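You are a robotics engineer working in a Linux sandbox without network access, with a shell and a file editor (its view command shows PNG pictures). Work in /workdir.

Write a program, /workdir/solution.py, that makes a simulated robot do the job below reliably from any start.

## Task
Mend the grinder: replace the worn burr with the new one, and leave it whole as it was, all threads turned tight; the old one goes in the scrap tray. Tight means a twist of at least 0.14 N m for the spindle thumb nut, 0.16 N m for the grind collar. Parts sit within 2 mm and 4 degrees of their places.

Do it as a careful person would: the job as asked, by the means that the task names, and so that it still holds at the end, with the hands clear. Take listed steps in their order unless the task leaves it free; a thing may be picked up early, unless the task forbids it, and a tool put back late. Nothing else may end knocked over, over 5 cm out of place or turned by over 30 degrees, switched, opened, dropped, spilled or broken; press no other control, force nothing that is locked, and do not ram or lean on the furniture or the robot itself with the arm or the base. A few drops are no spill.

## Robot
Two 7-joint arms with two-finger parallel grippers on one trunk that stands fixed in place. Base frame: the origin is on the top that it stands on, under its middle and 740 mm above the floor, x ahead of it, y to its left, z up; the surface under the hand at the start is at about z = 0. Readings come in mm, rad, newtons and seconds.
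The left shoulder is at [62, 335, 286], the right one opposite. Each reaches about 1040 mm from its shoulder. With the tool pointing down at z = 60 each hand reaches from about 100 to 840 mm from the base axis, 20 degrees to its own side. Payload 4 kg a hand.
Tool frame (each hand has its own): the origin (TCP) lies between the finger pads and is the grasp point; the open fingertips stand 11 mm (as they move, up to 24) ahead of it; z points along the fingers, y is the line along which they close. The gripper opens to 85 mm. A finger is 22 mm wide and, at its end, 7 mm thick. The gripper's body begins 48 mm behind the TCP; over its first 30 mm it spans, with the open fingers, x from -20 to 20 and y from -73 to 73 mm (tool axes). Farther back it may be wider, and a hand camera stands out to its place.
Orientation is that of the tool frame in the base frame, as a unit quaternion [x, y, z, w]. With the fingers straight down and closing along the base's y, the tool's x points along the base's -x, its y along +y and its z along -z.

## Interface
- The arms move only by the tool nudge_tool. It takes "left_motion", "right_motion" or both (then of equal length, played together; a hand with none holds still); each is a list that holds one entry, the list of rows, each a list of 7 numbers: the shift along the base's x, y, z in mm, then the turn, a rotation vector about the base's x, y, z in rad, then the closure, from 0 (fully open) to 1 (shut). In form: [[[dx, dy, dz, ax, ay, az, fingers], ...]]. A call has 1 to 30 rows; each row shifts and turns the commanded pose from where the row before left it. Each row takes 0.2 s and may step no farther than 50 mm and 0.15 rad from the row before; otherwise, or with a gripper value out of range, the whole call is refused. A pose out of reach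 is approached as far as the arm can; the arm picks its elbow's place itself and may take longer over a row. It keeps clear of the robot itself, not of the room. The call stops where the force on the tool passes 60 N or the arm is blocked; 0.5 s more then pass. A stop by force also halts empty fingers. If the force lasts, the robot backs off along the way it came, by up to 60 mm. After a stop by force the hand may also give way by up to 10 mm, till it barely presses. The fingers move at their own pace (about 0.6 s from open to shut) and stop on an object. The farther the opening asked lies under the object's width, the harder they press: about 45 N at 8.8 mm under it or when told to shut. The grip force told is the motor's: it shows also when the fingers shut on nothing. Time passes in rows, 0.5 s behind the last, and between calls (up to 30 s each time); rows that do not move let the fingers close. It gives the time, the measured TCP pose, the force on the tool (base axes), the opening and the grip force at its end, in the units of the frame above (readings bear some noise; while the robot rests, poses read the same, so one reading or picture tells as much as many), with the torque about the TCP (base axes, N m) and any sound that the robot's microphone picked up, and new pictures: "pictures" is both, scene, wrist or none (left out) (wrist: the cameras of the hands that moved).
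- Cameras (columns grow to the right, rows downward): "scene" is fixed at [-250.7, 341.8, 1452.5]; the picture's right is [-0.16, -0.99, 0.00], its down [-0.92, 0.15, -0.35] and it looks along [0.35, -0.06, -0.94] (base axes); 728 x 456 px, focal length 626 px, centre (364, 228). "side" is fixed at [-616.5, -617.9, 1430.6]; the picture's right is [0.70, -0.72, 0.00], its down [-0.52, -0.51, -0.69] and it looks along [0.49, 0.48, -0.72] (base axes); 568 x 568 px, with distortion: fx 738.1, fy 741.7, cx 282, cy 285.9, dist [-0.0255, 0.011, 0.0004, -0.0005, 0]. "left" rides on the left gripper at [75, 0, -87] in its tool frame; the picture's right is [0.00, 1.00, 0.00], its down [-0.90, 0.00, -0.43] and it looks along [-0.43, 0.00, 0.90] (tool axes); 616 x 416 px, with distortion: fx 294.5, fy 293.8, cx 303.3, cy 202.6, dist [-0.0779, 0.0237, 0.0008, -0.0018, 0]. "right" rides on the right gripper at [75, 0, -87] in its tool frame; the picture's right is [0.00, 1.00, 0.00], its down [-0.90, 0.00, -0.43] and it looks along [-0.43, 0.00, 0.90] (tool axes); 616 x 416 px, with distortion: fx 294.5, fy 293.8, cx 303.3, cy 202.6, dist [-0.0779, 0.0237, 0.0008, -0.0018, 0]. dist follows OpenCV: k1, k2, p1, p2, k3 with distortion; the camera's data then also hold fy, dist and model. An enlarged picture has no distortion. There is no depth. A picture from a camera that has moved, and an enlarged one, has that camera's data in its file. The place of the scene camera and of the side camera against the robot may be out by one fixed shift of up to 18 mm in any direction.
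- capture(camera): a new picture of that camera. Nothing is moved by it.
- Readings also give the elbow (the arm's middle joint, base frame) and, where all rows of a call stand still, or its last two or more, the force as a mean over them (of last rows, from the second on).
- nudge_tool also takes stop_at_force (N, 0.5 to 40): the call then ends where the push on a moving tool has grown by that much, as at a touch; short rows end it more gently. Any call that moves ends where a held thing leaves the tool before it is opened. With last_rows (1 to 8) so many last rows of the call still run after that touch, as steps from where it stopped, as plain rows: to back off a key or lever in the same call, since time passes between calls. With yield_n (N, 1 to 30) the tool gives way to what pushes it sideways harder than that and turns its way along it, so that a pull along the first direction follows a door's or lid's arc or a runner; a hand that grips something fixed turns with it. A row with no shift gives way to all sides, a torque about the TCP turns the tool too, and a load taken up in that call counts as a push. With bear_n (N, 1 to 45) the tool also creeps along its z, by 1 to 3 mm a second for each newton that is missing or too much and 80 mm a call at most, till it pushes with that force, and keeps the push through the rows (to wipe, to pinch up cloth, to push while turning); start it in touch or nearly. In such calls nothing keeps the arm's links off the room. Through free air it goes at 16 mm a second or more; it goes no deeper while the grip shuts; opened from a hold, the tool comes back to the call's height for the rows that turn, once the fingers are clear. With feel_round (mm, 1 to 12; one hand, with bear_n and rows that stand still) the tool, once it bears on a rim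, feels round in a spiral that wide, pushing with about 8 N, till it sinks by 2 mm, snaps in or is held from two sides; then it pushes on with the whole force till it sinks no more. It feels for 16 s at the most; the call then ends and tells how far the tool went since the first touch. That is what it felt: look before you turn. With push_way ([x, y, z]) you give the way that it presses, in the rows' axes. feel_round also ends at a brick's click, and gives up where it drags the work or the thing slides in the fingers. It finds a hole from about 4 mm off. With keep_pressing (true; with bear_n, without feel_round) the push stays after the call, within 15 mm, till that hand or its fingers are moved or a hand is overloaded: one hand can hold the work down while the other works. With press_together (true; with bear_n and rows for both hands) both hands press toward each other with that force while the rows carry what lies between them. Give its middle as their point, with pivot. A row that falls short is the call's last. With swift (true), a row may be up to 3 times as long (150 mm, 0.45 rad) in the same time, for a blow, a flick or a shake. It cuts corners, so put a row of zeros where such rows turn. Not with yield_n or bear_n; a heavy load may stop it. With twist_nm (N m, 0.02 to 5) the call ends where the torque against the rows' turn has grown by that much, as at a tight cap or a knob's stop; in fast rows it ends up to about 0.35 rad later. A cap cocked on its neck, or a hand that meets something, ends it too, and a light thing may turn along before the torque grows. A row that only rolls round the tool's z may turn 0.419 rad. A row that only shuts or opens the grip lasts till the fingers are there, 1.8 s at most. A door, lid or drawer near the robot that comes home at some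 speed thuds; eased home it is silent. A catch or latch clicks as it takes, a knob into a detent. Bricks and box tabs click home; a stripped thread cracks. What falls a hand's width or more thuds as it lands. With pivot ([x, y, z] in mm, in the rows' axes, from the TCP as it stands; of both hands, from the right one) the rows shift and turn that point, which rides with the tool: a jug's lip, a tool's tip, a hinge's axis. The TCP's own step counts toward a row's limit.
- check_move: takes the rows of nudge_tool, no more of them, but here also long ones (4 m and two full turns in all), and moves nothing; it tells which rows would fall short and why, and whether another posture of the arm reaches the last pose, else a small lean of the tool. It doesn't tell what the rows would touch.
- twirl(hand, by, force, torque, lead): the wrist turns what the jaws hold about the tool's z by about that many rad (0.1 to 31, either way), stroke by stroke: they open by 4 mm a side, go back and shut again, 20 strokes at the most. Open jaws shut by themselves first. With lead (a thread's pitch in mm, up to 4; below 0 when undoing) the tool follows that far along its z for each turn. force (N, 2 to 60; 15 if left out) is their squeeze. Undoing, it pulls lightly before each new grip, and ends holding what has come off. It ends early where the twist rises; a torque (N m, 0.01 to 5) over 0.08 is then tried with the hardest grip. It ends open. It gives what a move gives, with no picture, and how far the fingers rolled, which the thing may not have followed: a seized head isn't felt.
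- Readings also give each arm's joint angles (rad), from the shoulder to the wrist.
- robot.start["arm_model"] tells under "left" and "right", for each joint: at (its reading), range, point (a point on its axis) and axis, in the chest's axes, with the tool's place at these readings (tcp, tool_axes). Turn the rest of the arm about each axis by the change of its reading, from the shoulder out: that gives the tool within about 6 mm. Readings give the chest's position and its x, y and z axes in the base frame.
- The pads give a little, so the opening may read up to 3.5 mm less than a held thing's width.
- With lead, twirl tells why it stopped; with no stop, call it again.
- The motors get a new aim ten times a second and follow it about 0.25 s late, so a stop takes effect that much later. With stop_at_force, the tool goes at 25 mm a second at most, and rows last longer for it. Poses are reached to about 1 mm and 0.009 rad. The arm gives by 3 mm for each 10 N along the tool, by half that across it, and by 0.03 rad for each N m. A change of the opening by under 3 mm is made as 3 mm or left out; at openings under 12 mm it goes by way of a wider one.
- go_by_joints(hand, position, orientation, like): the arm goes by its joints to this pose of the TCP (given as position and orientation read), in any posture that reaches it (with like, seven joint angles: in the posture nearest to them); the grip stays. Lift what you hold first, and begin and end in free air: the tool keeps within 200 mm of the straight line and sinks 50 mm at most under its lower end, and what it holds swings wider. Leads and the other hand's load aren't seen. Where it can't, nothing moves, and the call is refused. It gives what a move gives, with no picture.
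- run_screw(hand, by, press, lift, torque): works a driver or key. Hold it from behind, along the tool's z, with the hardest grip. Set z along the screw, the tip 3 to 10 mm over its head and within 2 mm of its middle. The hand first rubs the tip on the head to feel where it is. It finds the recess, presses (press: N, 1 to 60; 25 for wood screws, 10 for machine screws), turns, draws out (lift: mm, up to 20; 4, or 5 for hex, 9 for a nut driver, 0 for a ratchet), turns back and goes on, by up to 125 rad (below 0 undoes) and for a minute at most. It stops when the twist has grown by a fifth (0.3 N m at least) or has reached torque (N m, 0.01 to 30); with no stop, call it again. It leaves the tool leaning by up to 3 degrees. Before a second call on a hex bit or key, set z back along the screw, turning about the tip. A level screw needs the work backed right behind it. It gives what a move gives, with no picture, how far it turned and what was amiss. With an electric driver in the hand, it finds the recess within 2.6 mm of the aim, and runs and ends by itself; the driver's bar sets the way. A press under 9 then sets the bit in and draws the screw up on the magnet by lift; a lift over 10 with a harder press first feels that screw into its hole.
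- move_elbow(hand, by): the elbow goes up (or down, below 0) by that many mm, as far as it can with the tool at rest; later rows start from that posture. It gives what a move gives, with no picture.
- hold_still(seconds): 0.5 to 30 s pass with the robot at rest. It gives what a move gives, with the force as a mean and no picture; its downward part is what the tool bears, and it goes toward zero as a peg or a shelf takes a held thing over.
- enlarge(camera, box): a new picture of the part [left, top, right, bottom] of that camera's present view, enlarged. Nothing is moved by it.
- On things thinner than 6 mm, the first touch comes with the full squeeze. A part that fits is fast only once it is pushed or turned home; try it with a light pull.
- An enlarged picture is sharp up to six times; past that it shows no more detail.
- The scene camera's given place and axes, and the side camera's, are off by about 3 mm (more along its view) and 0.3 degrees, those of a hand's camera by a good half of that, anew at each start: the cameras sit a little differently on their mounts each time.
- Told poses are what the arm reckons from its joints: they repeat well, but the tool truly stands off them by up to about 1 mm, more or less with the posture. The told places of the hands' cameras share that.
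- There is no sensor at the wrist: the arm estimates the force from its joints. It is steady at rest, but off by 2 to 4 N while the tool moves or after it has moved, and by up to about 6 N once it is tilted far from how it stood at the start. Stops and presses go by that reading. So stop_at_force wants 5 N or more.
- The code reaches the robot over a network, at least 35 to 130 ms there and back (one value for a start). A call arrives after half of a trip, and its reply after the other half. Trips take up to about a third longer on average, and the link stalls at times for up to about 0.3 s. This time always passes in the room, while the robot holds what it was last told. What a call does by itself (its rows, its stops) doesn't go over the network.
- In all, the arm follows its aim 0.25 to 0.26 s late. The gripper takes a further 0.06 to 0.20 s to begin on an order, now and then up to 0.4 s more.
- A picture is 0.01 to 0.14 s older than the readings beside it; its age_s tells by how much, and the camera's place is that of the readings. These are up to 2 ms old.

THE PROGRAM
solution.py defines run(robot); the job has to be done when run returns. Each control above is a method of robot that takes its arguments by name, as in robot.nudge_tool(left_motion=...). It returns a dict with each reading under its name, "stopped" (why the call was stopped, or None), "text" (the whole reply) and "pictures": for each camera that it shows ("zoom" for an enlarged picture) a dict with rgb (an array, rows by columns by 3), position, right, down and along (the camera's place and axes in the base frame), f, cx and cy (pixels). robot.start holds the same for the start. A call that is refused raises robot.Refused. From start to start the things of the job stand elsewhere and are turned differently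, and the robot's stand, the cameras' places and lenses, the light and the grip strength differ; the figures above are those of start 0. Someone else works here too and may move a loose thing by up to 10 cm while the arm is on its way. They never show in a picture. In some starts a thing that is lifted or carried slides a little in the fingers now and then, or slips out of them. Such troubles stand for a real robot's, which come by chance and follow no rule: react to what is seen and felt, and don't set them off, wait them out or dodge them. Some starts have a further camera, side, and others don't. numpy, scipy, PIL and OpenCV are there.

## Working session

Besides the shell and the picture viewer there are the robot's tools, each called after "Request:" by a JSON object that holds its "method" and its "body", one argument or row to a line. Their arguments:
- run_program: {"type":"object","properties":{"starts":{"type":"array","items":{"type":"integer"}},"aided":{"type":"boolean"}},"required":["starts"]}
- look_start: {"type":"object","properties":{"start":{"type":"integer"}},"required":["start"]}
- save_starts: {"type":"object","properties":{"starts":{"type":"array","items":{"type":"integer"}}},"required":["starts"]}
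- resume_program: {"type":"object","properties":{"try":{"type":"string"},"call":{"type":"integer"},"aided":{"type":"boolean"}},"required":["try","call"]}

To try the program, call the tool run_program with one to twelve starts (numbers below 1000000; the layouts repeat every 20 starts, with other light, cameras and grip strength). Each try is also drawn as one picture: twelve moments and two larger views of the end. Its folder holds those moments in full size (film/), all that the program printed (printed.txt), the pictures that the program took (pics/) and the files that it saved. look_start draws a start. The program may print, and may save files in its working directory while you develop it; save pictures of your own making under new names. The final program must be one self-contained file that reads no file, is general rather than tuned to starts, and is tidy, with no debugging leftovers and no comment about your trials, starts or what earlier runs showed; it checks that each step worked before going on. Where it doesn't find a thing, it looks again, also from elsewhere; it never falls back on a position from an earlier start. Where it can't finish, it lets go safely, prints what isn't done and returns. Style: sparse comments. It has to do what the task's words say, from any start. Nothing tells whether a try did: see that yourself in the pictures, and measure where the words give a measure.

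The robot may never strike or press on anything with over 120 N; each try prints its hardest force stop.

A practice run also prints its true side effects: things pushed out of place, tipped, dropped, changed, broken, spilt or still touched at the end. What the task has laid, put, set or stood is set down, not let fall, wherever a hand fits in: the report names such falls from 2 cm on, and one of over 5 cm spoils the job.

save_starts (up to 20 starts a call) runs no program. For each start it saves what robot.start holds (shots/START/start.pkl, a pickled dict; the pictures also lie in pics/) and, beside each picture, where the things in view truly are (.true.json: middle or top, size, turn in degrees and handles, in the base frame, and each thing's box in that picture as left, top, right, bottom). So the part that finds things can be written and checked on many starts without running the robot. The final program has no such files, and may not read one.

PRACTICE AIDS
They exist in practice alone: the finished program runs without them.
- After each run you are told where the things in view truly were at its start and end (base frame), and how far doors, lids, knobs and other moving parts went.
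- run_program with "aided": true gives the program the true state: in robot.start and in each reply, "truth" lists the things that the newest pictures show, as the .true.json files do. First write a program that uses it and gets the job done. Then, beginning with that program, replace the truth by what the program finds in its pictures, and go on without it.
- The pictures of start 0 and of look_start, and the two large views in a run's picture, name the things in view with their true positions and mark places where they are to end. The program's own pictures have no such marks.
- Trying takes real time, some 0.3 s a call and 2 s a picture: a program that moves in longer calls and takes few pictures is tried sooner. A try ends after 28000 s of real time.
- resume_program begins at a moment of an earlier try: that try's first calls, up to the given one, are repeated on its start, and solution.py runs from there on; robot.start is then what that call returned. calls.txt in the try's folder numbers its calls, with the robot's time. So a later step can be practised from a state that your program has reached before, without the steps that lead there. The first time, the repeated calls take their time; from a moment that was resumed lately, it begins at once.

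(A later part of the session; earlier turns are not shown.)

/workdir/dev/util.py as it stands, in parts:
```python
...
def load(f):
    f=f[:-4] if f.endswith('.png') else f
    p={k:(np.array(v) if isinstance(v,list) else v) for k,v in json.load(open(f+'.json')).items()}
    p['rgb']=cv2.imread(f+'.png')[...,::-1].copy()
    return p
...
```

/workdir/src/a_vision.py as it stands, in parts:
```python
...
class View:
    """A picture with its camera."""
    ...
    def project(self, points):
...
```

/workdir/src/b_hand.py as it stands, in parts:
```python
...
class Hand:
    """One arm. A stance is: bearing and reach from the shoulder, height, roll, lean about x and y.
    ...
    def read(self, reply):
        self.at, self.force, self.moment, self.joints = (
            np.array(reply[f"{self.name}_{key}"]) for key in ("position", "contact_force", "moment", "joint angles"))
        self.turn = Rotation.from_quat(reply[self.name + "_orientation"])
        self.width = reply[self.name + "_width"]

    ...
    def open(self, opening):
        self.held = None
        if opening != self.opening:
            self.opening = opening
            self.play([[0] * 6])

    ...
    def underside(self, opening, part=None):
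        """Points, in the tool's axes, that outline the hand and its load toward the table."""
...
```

```bash
cd /workdir; cut -c1-230 runs/017_start34/printed.txt | head -215
```

```text
        TRUTH new burr [226.0, -18.0, 11.0] 0 -80.0
        TRUTH hopper [294.0, 134.0, 179.0] 0 -90.0
        TRUTH lid [294.0, 134.0, 215.0] 0 -90.0
        TRUTH collar [294.0, 134.0, 139.0] 0 -90.0
        TRUTH body [272.0, 134.0, 79.0] 0 -90.0
        TRUTH tray [303.0, -156.0, 13.0] 0 -90.0
STEP 0 find the grinder call 0 t 0 cpu 0.5
  < tray () = ([ 306. -150.] [0. 1.])
    #1 t2.0 l n4 d[ 0.   0.  50.3] a-0.00 o85  -> [310.1, 213.0, 500.4] w 85.2 g 0.0 F [-0.3, 0.4, -1.9] Mz 0.09 q7 2.55 
    #2 t7.0 l n22 d[-99.5 402.1  -0.4] a2.74 o85  -> [210.9, 615.7, 499.9] w 85.2 g 0.0 F [1.5, -0.8, -2.0] Mz 0.24 q7 1.388 
    #3 t11.0 r n17 d[-88.4 191.6   0. ] a-2.03 o85  -> [274.3, 94.0, 422.6] w 85.2 g 0.0 F [0.7, -1.9, -0.2] Mz -0.05 q7 0.063 
    #4 t12.7 r n6 d[   0.4   -0.2 -136.1] a-0.00 o85  -> [275.2, 93.7, 286.9] w 85.2 g 0.1 F [-0.9, -0.7, 0.9] Mz 0.07 q7 0.066 
    #5 t12.7 enlarge {'camera': 'right', 'box': [150, 23, 453, 228]}
  < find_face (lid [294.65 134.11 214.5 ] 25) = ([294.25 134.79 212.38] [0. 0. 1.] 1.00)
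  < measure (lid [294.65 134.11 201.  ] 0) = ([294.43 135.13 201.  ] 198.88)
    #6 t16.4 r n14 d[-21.5  60.5   0. ] a-1.55 o85  -> [253.4, 153.6, 287.5] w 85.2 g 0.1 F [-0.5, -1.9, -0.4] Mz -0.09 q7 -1.438 
        TRUTH leaflet [440.0, 476.0, 133.0] 0 -88.0
    #7 t16.4 enlarge {'camera': 'right', 'box': [185, 46, 418, 204]}
  < find_face (lid [294.43 135.13 214.5 ] 12) = ([295.53 134.02 212.62] [0. 0. 1.] 0.96)
  < measure (lid [294.43 135.13 201.  ] -1.55) = ([295.82 133.87 201.  ] 199.12)
    #8 t16.4 capture {'camera': 'right'}
    #9 t22.4 r n25 d[ 81.  -39.2   0. ] a3.11 o85  -> [334.3, 114.6, 287.7] w 85.2 g 0.1 F [-1.7, 0.9, -0.4] Mz 0.0 q7 1.576 
    #10 t22.4 enlarge {'camera': 'right', 'box': [185, 46, 419, 203]}
  < find_face (lid [294.43 135.13 214.5 ] 12) = ([293.36 133.56 212.49] [0. 0. 1.] 1.00)
  < measure (lid [294.43 135.13 201.  ] 1.55) = ([293.04 133.75 201.  ] 198.99)
    #11 t22.4 capture {'camera': 'right'}
    #12 t26.1 r n14 d[-59.8 -19.8   0. ] a-1.55 o85  -> [274.5, 94.8, 288.0] w 85.2 g 0.2 F [0.2, -1.3, -0.2] Mz -0.08 q7 0.049 
    #13 t26.1 enlarge {'camera': 'right', 'box': [186, 47, 418, 203]}
  < find_face (lid [294.43 135.13 214.5 ] 12) = ([294.15 134.67 212.36] [0. 0. 1.] 1.00)
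  < measure (lid [294.43 135.13 201.  ] 0) = ([294.33 135.03 201.  ] 198.86)
    #14 t26.1 capture {'camera': 'right'}
    #15 t26.1 capture {'camera': 'scene'}
    #16 t26.1 capture {'camera': 'side'}
  camera [ 1.19 -0.66  0.  ] axis [294.42 133.75]
STEP 1 take off the lid call 16 t 26.1 cpu 2.6
    #17 t28.0 r n1 d[0. 0. 0.] a0.00 o44  -> [274.6, 94.9, 287.5] w 44.4 g 0.1 F [0.4, -1.4, -0.2] Mz -0.05 q7 0.051 
    #18 t28.0 enlarge {'camera': 'right', 'box': [187, 49, 420, 206]}
  < find_face (lid [294.42 133.75 214.5 ] 12) = ([294.26 133.28 212.45] [0. 0. 1.] 1.00)
  < measure (lid [294.42 133.75 201.  ] 0) = ([294.43 133.63 201.  ] 198.95)
  > grasp (lid 0)
    #19 t29.4 r n3 d[19.8 38.7  0. ] a-0.00 o44  -> [294.5, 133.3, 287.2] w 44.4 g 0.0 F [-1.3, -1.5, -1.1] Mz -0.03 q7 0.068 
    #20 t30.6 r n3 d[ -0.1   0.3 -26.2] a-0.00 o44  -> [294.3, 133.8, 261.2] w 44.4 g 0.0 F [-1.2, -1.4, 1.2] Mz 0.01 q7 0.068 
    #21 t32.1 r n5 d[  0.    0.  -21.2] a0.00 o44 {'stop_at_force': 9} -> [294.5, 133.8, 240.2] w 44.4 g 0.0 F [0.3, -0.3, 1.9] Mz 0.14 q7 0.07 
    #22 t32.9 r n1 d[-0.1 -0.2 -0.2] a-0.00 o44  -> [294.5, 133.8, 240.2] w 44.4 g 0.1 F [0.0, -0.3, 1.4] Mz 0.1 q7 0.061 
    #23 t34.0 r n1 d[0. 0. 0.] a0.00 o8  -> [294.5, 133.8, 240.2] w 21.9 g 43.5 F [0.1, -0.3, 1.4] Mz 0.12 q7 0.061 
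    #24 t34.9 r n2 d[0. 0. 8.] a0.00 o8 {'stop_at_force': 40} -> [294.5, 133.9, 247.8] w 21.9 g 43.6 F [-0.6, -0.6, -1.5] Mz -0.17 q7 0.059 
        TRUTH lid [294.0, 134.0, 223.0] 0 -90.0
    #25 t36.1 r n3 d[ 0.   0.  10.2] a-0.00 o8  -> [294.5, 134.0, 258.5] w 21.9 g 43.3 F [-0.6, -0.3, -2.7] Mz -0.13 q7 0.058 
        TRUTH lid [294.0, 134.0, 234.0] 0 -90.0
  > park (lid)
    #26 check every row is in reach
        TRUTH lid [294.0, 134.0, 233.0] 0 -90.0
  < choose_roll (lid [344.   4.   0.] [ 0.  -0.4  0.4 -0.8  0.8 -1.2  1.2]) = 0.00
    #27 t38.7 r n8 d[  20.8 -164.6    0. ] a-0.23 o8  -> [315.9, -31.4, 258.3] w 21.9 g 43.9 F [-0.4, 2.1, 0.0] Mz -0.07 q7 0.077 
        TRUTH lid [316.0, -31.0, 233.0] 0 -103.0
    #28 t40.4 r n6 d[ -0.6   0.8 -96.3] a0.00 o8  -> [314.7, -30.4, 161.7] w 21.9 g 43.4 F [0.8, -0.7, 1.4] Mz -0.01 q7 0.113 
        TRUTH lid [315.0, -30.0, 137.0] 0 -103.0
    #29 t40.4 capture {'camera': 'right'}
        TRUTH lid [314.0, -30.0, 137.0] 0 -103.0
  < is_bare ([344.   4.   0.] lid 0.00) = True
  > set_down (lid [344.   4.   0.] 0.00)
    #30 t41.9 r n4 d[29.3 34.4  0. ] a-0.00 o8  -> [344.1, 4.5, 161.8] w 21.9 g 43.4 F [-0.9, -2.5, 0.0] Mz -0.04 q7 0.115 
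        TRUTH lid [344.0, 5.0, 137.0] 0 -103.0
    #31 t43.6 r n6 d[  -0.1   -0.5 -106.8] a-0.00 o8  -> [344.0, 3.2, 55.0] w 21.9 g 43.7 F [-1.1, -1.5, 1.9] Mz 0.17 q7 0.171 
        TRUTH lid [344.0, 4.0, 30.0] 0 -103.0
    #32 t45.9 r n10 d[  0.   0. -28.] a0.00 o8 {'stop_at_force': 6} -> [344.6, 3.8, 39.0] w 21.9 g 43.8 F [-0.2, -0.7, 1.1] Mz 0.09 q7 0.176 ["stopped in row 9 (right hand): the force on the tool changed by as much as was asked; t
        TRUTH lid [344.0, 4.0, 14.0] 0 -103.0
    #33 t47.0 r n1 d[0. 0. 0.] a0.00 o44  -> [344.6, 3.8, 39.0] w 44.4 g 0.1 F [0.0, -0.4, 0.7] Mz 0.08 q7 0.176 
    #34 t48.2 r n3 d[ 0.  0. 29.] a0.00 o44  -> [344.2, 4.1, 68.0] w 44.4 g 0.0 F [-1.1, -1.1, -1.9] Mz -0.06 q7 0.161 
STEP 2 take off the hopper call 34 t 48.2 cpu 3.4
    #35 t49.3 r n1 d[0. 0. 0.] a0.00 o80  -> [344.2, 4.1, 68.0] w 80.4 g 0.1 F [-0.6, -1.5, -1.5] Mz -0.09 q7 0.168 
    #36 t51.5 r n7 d[ -0.   0. 211.] a0.00 o80  -> [343.9, 3.5, 279.4] w 80.4 g 0.0 F [-0.7, -0.2, -1.0] Mz -0.03 q7 0.084 
    #37 t53.0 r n5 d[-69.4  89.9  -0.4] a0.22 o80  -> [274.4, 94.1, 278.3] w 80.4 g 0.0 F [0.7, -0.3, -1.1] Mz -0.01 q7 0.051 
    #38 t53.0 enlarge {'camera': 'right', 'box': [186, 48, 419, 205]}
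        TRUTH ring [294.0, 134.0, 137.0] 0 -90.0
        TRUTH nut [294.0, 134.0, 155.0] 0 -90.0
        TRUTH worn burr [294.0, 134.0, 137.0] 0 -90.0
  < find_face (hopper [294.42 133.75 207.  ] 12) = ([294.24 133.61 205.15] [0. 0. 1.] 1.00)
  < measure (hopper [294.42 133.75 151.  ] 0) = ([294.4  133.92 151.  ] 149.15)
  > grasp (hopper 0)
    #39 t54.4 r n3 d[20.  39.8  0. ] a0.00 o80  -> [294.7, 133.0, 277.4] w 80.4 g 0.1 F [-1.0, 0.1, -0.7] Mz -0.02 q7 0.052 
    #40 t55.6 r n3 d[ -0.3   0.9 -38.4] a0.00 o80  -> [294.4, 133.9, 240.1] w 80.4 g 0.0 F [-0.6, -0.9, 0.6] Mz 0.06 q7 0.052 
    #41 t56.3 r n1 d[-0.   0.  -1.1] a0.00 o80  -> [294.4, 133.7, 239.2] w 80.4 g 0.1 F [-0.4, -1.1, 1.1] Mz -0.01 q7 0.061 
    #42 t58.5 r n8 d[  0.    0.  -39.2] a0.00 o80 {'stop_at_force': 9} -> [294.0, 134.6, 199.8] w 80.4 g 0.1 F [0.7, 0.1, 0.6] Mz 0.04 q7 0.075 
    #43 t59.2 r n1 d[ 0.4 -0.7  0.2] a-0.01 o80  -> [294.8, 133.1, 200.3] w 80.4 g 0.1 F [-0.5, 0.7, -0.5] Mz 0.02 q7 0.07 
    #44 t59.9 r n1 d[-0.4  0.8 -0.3] a0.00 o80  -> [294.0, 133.8, 200.5] w 80.4 g 0.1 F [-0.6, 0.0, -1.1] Mz 0.02 q7 0.066 
    #45 t60.7 r n1 d[ 0.4  0.1 -0.5] a0.00 o80  -> [295.1, 134.6, 198.9] w 80.4 g 0.1 F [-0.6, -0.1, 0.2] Mz -0.01 q7 0.077 
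    #46 t61.8 r n1 d[0. 0. 0.] a0.00 o44  -> [295.1, 134.6, 199.2] w 58.0 g 44.2 F [-0.3, -0.3, 0.1] Mz 0.01 q7 0.075 
        TRUTH hopper [295.0, 134.0, 179.0] 0 -90.0
    #47 t62.8 r n2 d[0. 0. 8.] a0.00 o44 {'stop_at_force': 40} -> [294.8, 134.4, 207.2] w 58.0 g 43.9 F [0.1, -0.8, -1.8] Mz -0.19 q7 0.075 
        TRUTH hopper [294.0, 134.0, 188.0] 0 -90.0
    #48 t63.9 r n3 d[ 0.   0.  10.8] a-0.00 o44  -> [294.5, 134.2, 217.9] w 58.0 g 43.7 F [-0.3, -0.8, -2.3] Mz -0.1 q7 0.072 
        TRUTH hopper [294.0, 134.0, 198.0] 0 -90.0
  > park (hopper)
    #49 check every row is in reach
  < choose_roll (hopper [440. -72.   0.] [ 0.  -0.4  0.4 -0.8  0.8 -1.2  1.2]) = 0.00
    #50 t65.4 r n3 d[ 0.  -0.   6.1] a-0.00 o44  -> [294.5, 134.4, 224.4] w 58.0 g 43.8 F [-0.6, -0.8, -2.2] Mz -0.1 q7 0.072 
        TRUTH hopper [294.0, 134.0, 204.0] 0 -90.0
    #51 t68.3 r n12 d[ 108.6 -232.1   -0.4] a-0.51 o44  -> [403.2, -98.5, 223.9] w 58.0 g 43.1 F [-0.3, 0.8, -0.5] Mz -0.11 q7 0.129 
        TRUTH hopper [402.0, -99.0, 204.0] 0 -120.0
    #52 t69.8 r n5 d[ -0.1   0.8 -61.9] a0.01 o44  -> [403.4, -97.2, 162.3] w 58.0 g 43.9 F [-0.8, 0.3, 2.0] Mz 0.11 q7 0.157 
        TRUTH hopper [403.0, -98.0, 142.0] 0 -120.0
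    #53 t69.8 capture {'camera': 'right'}
  < is_bare ([440. -72.   0.] hopper 0.00) = True
  > set_down (hopper [440. -72.   0.] 0.00)
    #54 t71.4 r n4 d[36.6 25.2  0. ] a0.00 o44  -> [440.1, -71.6, 161.7] w 58.0 g 44.0 F [-1.8, -1.1, -0.4] Mz 0.06 q7 0.166 
        TRUTH hopper [439.0, -72.0, 142.0] 0 -119.0
    #55 t73.1 r n6 d[ -0.1  -0.4 -96.7] a-0.01 o44  -> [439.7, -71.6, 65.3] w 58.0 g 43.8 F [-0.7, -0.6, 1.5] Mz 0.06 q7 0.215 
        TRUTH hopper [439.0, -72.0, 45.0] 0 -120.0
    #56 t75.5 r n10 d[  0.    0.  -28.3] a0.00 o44 {'stop_at_force': 6} -> [440.0, -72.0, 47.9] w 58.0 g 43.6 F [-0.1, -1.6, 1.6] Mz 0.05 q7 0.222 ["stopped in row 9 (right hand): the force on the tool changed by as much as was as
        TRUTH hopper [439.0, -72.0, 28.0] 0 -120.0
    #57 t76.4 r n1 d[0. 0. 0.] a0.00 o80  -> [440.0, -72.0, 47.8] w 80.8 g 0.0 F [0.0, -1.5, 1.4] Mz 0.04 q7 0.222 
    #58 t77.7 r n4 d[ 0.   0.  48.2] a0.00 o80  -> [440.4, -71.7, 96.7] w 80.8 g 0.0 F [0.2, -0.4, -1.1] Mz -0.29 q7 0.194 
STEP 3 take off the collar call 58 t 77.7 cpu 4.2
    #59 t78.7 r n1 d[0. 0. 0.] a0.00 o76  -> [439.9, -72.1, 96.2] w 76.8 g 0.0 F [-0.1, -0.6, -0.2] Mz -0.17 q7 0.194 
    #60 t80.3 r n5 d[  0.    0.  132.8] a0.00 o76  -> [440.0, -72.0, 229.3] w 76.8 g 0.0 F [-0.3, -0.8, -0.6] Mz -0.11 q7 0.124 
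    #61 t82.6 r n8 d[-165.5  165.4   -0.3] a0.51 o76  -> [274.0, 93.9, 228.5] w 76.8 g 0.0 F [0.1, -0.3, -0.6] Mz 0.0 q7 0.049 
    #62 t82.6 enlarge {'camera': 'right', 'box': [185, 45, 421, 205]}
  < find_face (collar [294.42 133.75 157.  ] 12) = ([294.77 133.94 159.57] [0. 0. 1.] 1.00)
  < measure (collar [294.42 133.75 121.  ] 0) = ([294.55 133.51 121.  ] 123.57)
  > grasp (collar 0)
    #63 t83.9 r n3 d[20.6 39.6  0. ] a-0.00 o76  -> [295.0, 132.7, 229.0] w 76.8 g 0.1 F [-1.9, -2.6, -0.8] Mz -0.03 q7 0.058 
    #64 t85.1 r n3 d[ -0.4   0.8 -40. ] a0.00 o76  -> [294.3, 134.0, 187.6] w 76.8 g 0.1 F [-1.1, 0.2, 1.7] Mz 0.09 q7 0.058 
    #65 t85.8 r n1 d[ 0.3 -0.5  1.4] a0.00 o76  -> [295.1, 133.4, 191.0] w 76.8 g 0.0 F [-0.7, -0.5, -0.3] Mz -0.04 q7 0.056 
    #66 t86.9 r n3 d[-0.5  0.1 -2. ] a-0.00 o76  -> [294.3, 133.1, 188.7] w 76.8 g 0.1 F [-1.0, -0.3, 0.6] Mz 0.01 q7 0.059 
    #67 t89.3 r n9 d[  0.    0.  -40.7] a0.00 o76 {'stop_at_force': 9} -> [294.4, 133.7, 147.3] w 76.8 g 0.0 F [-1.3, 0.0, 0.9] Mz 0.11 q7 0.073 
    #68 t90.0 r n1 d[ 0.2 -0.2  0.7] a-0.00 o76  -> [294.0, 133.4, 148.4] w 76.8 g 0.1 F [-0.3, -0.3, -0.2] Mz 0.11 q7 0.061 
    #69 t90.8 r n1 d[ 0.6  0.1 -0.4] a0.01 o76  -> [294.7, 132.8, 147.4] w 76.8 g 0.1 F [-0.3, -0.2, 0.2] Mz 0.06 q7 0.077 
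    #70 t91.5 r n1 d[-0.1  0.7  0.6] a-0.00 o76  -> [294.4, 134.0, 148.8] w 76.8 g 0.0 F [-0.3, -0.7, -0.4] Mz -0.01 q7 0.075 
    #71 t92.6 r n1 d[0. 0. 0.] a0.00 o45  -> [294.6, 134.7, 148.9] w 59.2 g 44.3 F [-2.5, 0.6, -0.1] Mz 0.04 q7 0.07 
  > unscrew (collar)
    #72 t94.9 r n4 d[0.  0.  1.4] a1.55 o45 {'twist_nm': 0.7} -> [292.8, 134.3, 149.3] w 59.2 g 44.2 F [-3.1, -1.9, 3.0] Mz -0.03 q7 0.946 
        TRUTH collar [294.0, 134.0, 140.0] 0 -2.0
    #73 t95.8 r n2 d[0. 0. 3.] a0.00 o45  -> [292.8, 134.3, 149.3] w 59.2 g 44.2 F [-2.6, 0.9, -3.3] Mz -0.02 q7 0.946 
    #74 t96.6 r n1 d[ 0.  0. -4.] a0.00 o45  -> [292.8, 134.3, 149.3] w 59.2 g 44.0 F [-3.1, -0.8, 2.1] Mz -0.03 q7 0.946 
    #75 t98.1 r n1 d[0. 0. 0.] a0.00 o69  -> [292.8, 134.3, 149.2] w 69.2 g 0.0 F [1.0, -0.4, 1.3] Mz 0.0 q7 0.948 
    #76 t101.0 r n8 d[0. 0. 0.] a-3.10 o69  -> [294.5, 135.0, 148.8] w 69.2 g 0.1 F [-0.8, -0.8, 0.3] Mz -0.03 q7 -0.834 
    #77 t101.7 r n1 d[ 0.1 -1.5  0.5] a0.00 o69  -> [294.9, 132.4, 148.8] w 69.2 g 0.0 F [-1.1, 0.3, 0.6] Mz -0.14 q7 -0.827 
    #78 t102.5 r n1 d[-0.3  1.1  0.5] a-0.00 o69  -> [294.3, 134.0, 149.8] w 69.2 g 0.1 F [-0.2, -1.1, 0.1] Mz -0.11 q7 -0.833 
    #79 t103.2 r n1 d[ 0.3 -0.5 -0.5] a-0.00 o69  -> [294.9, 133.3, 149.4] w 69.2 g 0.1 F [-0.4, -1.0, 0.4] Mz 0.01 q7 -0.824 
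    #80 t104.3 r n1 d[0. 0. 0.] a0.00 o45  -> [295.0, 133.7, 149.6] w 59.2 g 43.2 F [0.0, 0.1, 0.8] Mz 0.03 q7 -0.824 
    #81 t107.0 r n8 d[0.  0.  1.7] a3.10 o45 {'twist_nm': 0.7} -> [293.7, 133.9, 150.1] w 59.2 g 43.4 F [-4.9, -1.5, -2.1] Mz -0.04 q7 0.944 
    #82 t107.9 r n2 d[0. 0. 3.] a0.00 o45  -> [293.7, 133.9, 150.1] w 59.2 g 44.2 F [-4.2, 0.1, -7.5] Mz -0.03 q7 0.944 
    #83 t108.7 r n1 d[ 0.  0. -4.] a0.00 o45  -> [293.7, 133.9, 150.0] w 59.2 g 43.8 F [-4.7, -1.9, 1.4] Mz -0.04 q7 0.944 
    #84 t110.5 r n1 d[0. 0. 0.] a0.00 o69  -> [293.8, 133.9, 150.2] w 69.2 g 0.1 F [-1.0, -1.5, 0.9] Mz -0.03 q7 0.955 
    #85 t113.3 r n8 d[0. 0. 0.] a-3.11 o69  -> [294.3, 134.0, 149.6] w 69.2 g 0.0 F [-0.4, -1.2, 0.7] Mz -0.02 q7 -0.843 
    #86 t114.1 r n1 d[ 0.3 -0.5  0.4] a0.01 o69  -> [295.1, 132.8, 150.6] w 69.2 g 0.0 F [0.2, -0.4, -0.7] Mz -0.06 q7 -0.833 
    #87 t114.8 r n1 d[-0.5  0.7 -0.6] a0.00 o69  -> [294.7, 133.7, 149.5] w 69.2 g 0.1 F [-0.1, -0.9, 0.1] Mz 0.05 q7 -0.834 
    #88 t115.6 r n1 d[-0.1 -0.2  0.5] a0.00 o69  -> [294.8, 133.7, 149.6] w 69.2 g 0.1 F [-0.2, -0.9, 0.1] Mz 0.06 q7 -0.834 
    #89 t116.7 r n1 d[0. 0. 0.] a0.00 o45  -> [294.6, 133.6, 150.6] w 59.2 g 44.1 F [-0.2, -1.2, -0.1] Mz 0.03 q7 -0.836 
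    #90 t119.4 r n8 d[0.  0.  1.7] a3.10 o45 {'twist_nm': 0.7} -> [293.7, 133.7, 151.0] w 59.2 g 43.3 F [-5.4, -0.4, -4.1] Mz -0.14 q7 0.956 
        TRUTH collar [294.0, 134.0, 141.0] 0 -5.0
    #91 t120.3 r n2 d[0. 0. 3.] a0.00 o45  -> [293.7, 133.7, 151.1] w 59.2 g 43.6 F [-5.1, 0.7, -7.6] Mz -0.14 q7 0.958 
    #92 t121.1 r n1 d[ 0.  0. -4.] a0.00 o45  -> [293.7, 133.7, 151.0] w 59.2 g 44.0 F [-5.4, -0.9, -0.8] Mz -0.12 q7 0.958 
    #93 t122.8 r n1 d[0. 0. 0.] a0.00 o69  -> [294.0, 133.7, 151.1] w 69.2 g 0.0 F [-0.7, -0.5, 0.1] Mz -0.06 q7 0.965 
    #94 t125.6 r n8 d[0. 0. 0.] a-3.12 o69  -> [294.7, 133.9, 151.2] w 69.2 g 0.0 F [-1.7, -0.4, 0.4] Mz 0.02 q7 -0.848 
    #95 t126.8 r n3 d[-0.1 -0.4 -0.4] a0.02 o69  -> [293.8, 132.7, 150.2] w 69.2 g 0.1 F [-0.6, -0.5, 0.5] Mz 0.13 q7 -0.826 
    #96 t127.5 r n1 d[0.8 0.8 0.6] a-0.01 o69  -> [295.5, 133.6, 150.4] w 69.2 g 0.0 F [-1.3, -0.6, -0.2] Mz 0.01 q7 -0.827 
    #97 t128.2 r n1 d[-0.9 -0.1  0.4] a-0.01 o69  -> [294.5, 133.1, 151.3] w 69.2 g 0.0 F [0.1, 0.3, -0.7] Mz 0.02 q7 -0.841 
    #98 t129.4 r n1 d[0. 0. 0.] a0.00 o45  -> [294.7, 133.6, 151.5] w 59.2 g 44.2 F [0.5, 2.1, -0.4] Mz 0.03 q7 -0.841 
    #99 t132.1 r n8 d[0.  0.  1.7] a3.10 o45 {'twist_nm': 0.7} -> [293.4, 134.2, 152.0] w 59.2 g 43.8 F [-2.9, 1.9, -3.0] Mz -0.17 q7 0.948 
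        TRUTH collar [294.0, 134.0, 142.0] 0 173.0
    #100 t133.0 r n2 d[0. 0. 3.] a0.00 o45  -> [293.4, 134.1, 152.0] w 59.2 g 44.0 F [-3.8, 2.1, -7.9] Mz -0.16 q7 0.949 
    #101 t133.7 r n1 d[ 0.  0. -4.] a0.00 o45  -> [293.4, 134.2, 152.0] w 59.2 g 43.9 F [-4.3, 0.1, 0.0] Mz -0.15 q7 0.951 
    #102 t135.5 r n1 d[0. 0. 0.] a0.00 o69  -> [293.6, 134.1, 152.0] w 69.2 g 0.0 F [1.0, 0.2, -0.4] Mz -0.08 q7 0.958 
    #103 t138.4 r n8 d[0. 0. 0.] a-3.11 o69  -> [294.2, 134.1, 151.3] w 69.2 g 0.0 F [-0.8, -0.5, 1.2] Mz -0.02 q7 -0.852 
    #104 t139.1 r n1 d[ 0.4 -0.6  0.2] a0.02 o69  -> [295.0, 133.0, 152.2] w 69.2 g 0.1 F [-1.0, -0.8, -0.3] Mz -0.03 q7 -0.827 
    #105 t139.9 r n1 d[-0.4  0.5 -0.7] a-0.01 o69  -> [294.9, 133.8, 151.3] w 69.2 g 0.0 F [-0.2, -0.7, 0.5] Mz -0.07 q7 -0.836 
    #106 t140.6 r n1 d[-0.3 -0.3  0.2] a-0.01 o69  -> [293.7, 133.1, 151.3] w 69.2 g 0.0 F [0.3, -1.3, 0.1] Mz 0.03 q7 -0.843 
    #107 t141.6 r n1 d[0. 0. 0.] a0.00 o45  -> [293.9, 133.6, 151.6] w 59.2 g 43.9 F [1.3, 0.2, 0.5] Mz -0.02 q7 -0.836 
    #108 t144.2 r n8 d[0.  0.  1.7] a3.10 o45 {'twist_nm': 0.7} -> [294.4, 133.6, 152.0] w 59.2 g 44.2 F [-3.7, 0.8, -3.2] Mz -0.04 q7 0.948 
        TRUTH collar [294.0, 134.0, 143.0] 0 -8.0
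    #109 t145.2 r n2 d[0. 0. 3.] a0.00 o45  -> [294.4, 133.6, 152.0] w 59.2 g 43.7 F [-3.4, 1.8, -8.4] Mz -0.04 q7 0.949 
    #110 t145.9 r n1 d[ 0.  0. -4.] a0.00 o45  -> [294.4, 133.6, 152.0] w 59.2 g 43.8 F [-3.8, -0.2, 0.5] Mz -0.04 q7 0.949 
    #111 t146.8 r n1 d[0. 0. 0.] a0.00 o69  -> [294.5, 133.1, 152.4] w 69.2 g 0.0 F [-0.4, -0.3, 0.6] Mz -0.13 q7 0.951 
    #112 t149.7 r n8 d[0. 0. 0.] a-3.10 o69  -> [293.8, 133.4, 151.6] w 69.2 g 0.0 F [-1.3, -1.4, 1.1] Mz -0.01 q7 -0.838 
    #113 t150.4 r n1 d[0.8 0.1 0.6] a0.00 o69  -> [295.3, 132.9, 152.7] w 69.2 g 0.0 F [-0.7, -0.6, 0.3] Mz -0.02 q7 -0.838 
    #114 t151.2 r n1 d[-0.7  0.6 -0.5] a0.00 o69  -> [294.2, 133.3, 151.5] w 69.2 g 0.0 F [-0.2, -1.4, 0.2] Mz 0.07 q7 -0.843 
    #115 t151.9 r n1 d[0.4 0.2 0.7] a0.00 o69  -> [295.0, 133.7, 152.8] w 69.2 g 0.0 F [-0.3, -1.0, 0.2] Mz 0.04 q7 -0.843 
    #116 t152.8 r n1 d[0. 0. 0.] a0.00 o45  -> [294.9, 133.5, 153.0] w 59.2 g 44.2 F [-0.8, -1.7, 0.6] Mz 0.04 q7 -0.843 
    #117 t155.5 r n8 d[0.  0.  1.7] a3.10 o45 {'twist_nm': 0.7} -> [293.6, 134.1, 153.3] w 59.2 g 43.5 F [-6.1, -0.2, -3.5] Mz 0.01 q7 0.955 
    #118 t156.4 r n2 d[0. 0. 3.] a0.00 o45  -> [293.7, 134.1, 153.3] w 59.2 g 43.7 F [-5.5, 1.6, -8.8] Mz 0.02 q7 0.956 
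    #119 t157.2 r n1 d[ 0.  0. -4.] a0.00 o45  -> [293.7, 134.1, 153.3] w 59.2 g 44.0 F [-6.0, -0.7, -0.7] Mz 0.03 q7 0.956 
    #120 t159.0 r n1 d[0. 0. 0.] a0.00 o69  -> [294.0, 134.1, 153.4] w 69.2 g 0.0 F [-0.8, -0.2, -0.1] Mz 0.01 q7 0.963 
    #121 t161.9 r n8 d[0. 0. 0.] a-3.11 o69  -> [294.5, 134.4, 153.3] w 69.2 g 0.0 F [-0.8, 0.7, -0.2] Mz -0.01 q7 -0.852 
    #122 t162.6 r n1 d[ 0.1 -0.9 -0.3] a0.01 o69  -> [295.1, 133.3, 153.3] w 69.2 g 0.1 F [-1.0, 0.7, 0.5] Mz -0.06 q7 -0.843 
    #123 t163.3 r n1 d[-0.5  0.2 -0.3] a0.00 o69  -> [294.3, 132.9, 153.4] w 69.2 g 0.0 F [-0.7, 0.2, -0.2] Mz -0.05 q7 -0.843 
    #124 t164.1 r n1 d[ 0.3  0.6 -0.4] a0.00 o69  -> [294.9, 134.4, 152.2] w 69.2 g 0.0 F [-1.5, -0.8, 0.8] Mz 0.0 q7 -0.84 
    #125 t165.4 r n1 d[0. 0. 0.] a0.00 o45  -> [294.7, 134.0, 152.4] w 58.8 g 44.1 F [-1.4, -0.2, 0.8] Mz -0.01 q7 -0.84 
    #126 t168.1 r n8 d[0.  0.  1.7] a3.10 o45 {'twist_nm': 0.7} -> [294.1, 133.7, 154.4] w 58.8 g 43.6 F [-3.1, -0.2, -1.6] Mz -0.06 q7 0.948 
        TRUTH collar [295.0, 134.0, 146.0] 0 -12.0
    #127 t169.1 r n2 d[0. 0. 3.] a0.00 o45  -> [295.0, 133.9, 157.0] w 58.8 g 44.0 F [-0.3, -0.3, -1.5] Mz -0.16 q7 0.946 
        TRUTH collar [295.0, 134.0, 148.0] 0 -12.0
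    #128 t170.0 r n2 d[0. 0. 8.] a0.00 o45 {'stop_at_force': 40} -> [294.9, 133.9, 165.1] w 58.8 g 43.4 F [-0.8, -0.1, -2.6] Mz -0.18 q7 0.955 
        TRUTH collar [295.0, 134.0, 156.0] 0 -12.0
    #129 t171.1 r n3 d[ 0.   0.  19.9] a-0.00 o45  -> [294.9, 134.2, 185.5] w 58.8 g 43.4 F [-0.5, -0.9, -3.3] Mz -0.17 q7 0.974 
        TRUTH collar [295.0, 134.0, 176.0] 0 -12.0
  > park (collar)
    #130 check every row is in reach
  < choose_roll (collar [112. 188.   0.] [ 0.  -0.4  0.4 -0.8  0.8 -1.2  1.2]) = 0.00
    #131 t172.6 r n3 d[ 0.   0.  16.7] a-0.00 o45  -> [294.7, 133.8, 202.0] w 58.8 g 43.7 F [0.0, -0.5, -3.4] Mz -0.14 q7 0.991 
        TRUTH collar [295.0, 134.0, 193.0] 0 -12.0
    #132 t175.3 r n11 d[-186.9    9.4    0.2] a-1.18 o45  -> [107.2, 143.1, 202.2] w 58.8 g 43.8 F [1.5, -0.1, -1.1] Mz -0.07 q7 -0.414 
        TRUTH collar [107.0, 143.0, 193.0] 0 -80.0
    #133 t176.7 r n4 d[  0.6   0.1 -40.2] a-0.00 o45  -> [108.4, 143.1, 161.6] w 58.8 g 43.6 F [-0.2, -0.7, 1.7] Mz 0.07 q7 -0.443 
        TRUTH collar [108.0, 143.0, 153.0] 0 -80.0
    #134 t176.7 capture {'camera': 'right'}
  < is_bare ([112. 188.   0.] collar 0.00) = True
  > set_down (collar [112. 188.   0.] 0.00)
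    #135 t178.2 r n4 d[ 3.6 44.9  0. ] a-0.00 o45  -> [111.6, 188.8, 161.6] w 58.8 g 43.5 F [-0.6, -2.8, -1.6] Mz 0.01 q7 -0.426 
        TRUTH collar [112.0, 189.0, 153.0] 1 -80.0
    #136 t179.9 r n6 d[   0.4   -0.8 -118.6] a0.00 o45  -> [112.6, 187.3, 43.1] w 58.8 g 44.0 F [0.5, -0.3, -0.3] Mz 0.0 q7 -0.51 
        TRUTH collar [113.0, 188.0, 34.0] 1 -80.0
    #137 t182.0 r n10 d[  0.    0.  -28.1] a0.00 o45 {'stop_at_force': 6} -> [112.7, 187.9, 27.2] w 58.8 g 43.7 F [-0.2, -0.7, 2.3] Mz 0.13 q7 -0.532 ["stopped in row 8 (right hand): the force on the tool changed by as much as was
        TRUTH collar [113.0, 188.0, 18.0] 1 -80.0
```

```bash
cd /workdir; cat > dev/t_outline.py <<'E'
import sys,pickle,glob,numpy as np,cv2
exec(''.join(open(f).read() for f in sorted(glob.glob('src/*.py'))))
class F:
    def __init__(s,st): s.start=st
ims=[]
for n,cam,h in ((2,'scene','right'),(9,'scene','right'),(2,'side','right'),(11,'scene','left'),(1,'scene','right'),(13,'side','right')):
    s=pickle.load(open(f'shots/{n}/start.pkl','rb'))
    H=Hand(F(s),h); v=View(s['pictures'][cam])
    im=cv2.resize(s['pictures'][cam]['rgb'][...,::-1],None,fx=3,fy=3,interpolation=cv2.INTER_CUBIC)
    im=cv2.copyMakeBorder(im,400,400,400,400,0)
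    for u in v.project(H.at+H.turn.apply(H.underside(85))): cv2.circle(im,tuple(np.rint(u*3+401).astype(int)),1,(255,0,255),-1)
    c=np.rint(v.project(H.at+H.turn.apply([0,0,-90]))*3+401).astype(int)
    ims.append(im[c[1]-300:c[1]+300,c[0]-300:c[0]+300])
cv2.imwrite('v/m.png',np.vstack([np.hstack(ims[i:i+3]) for i in (0,3)]))
E
python3 dev/t_outline.py
```

```text
(no output)
```

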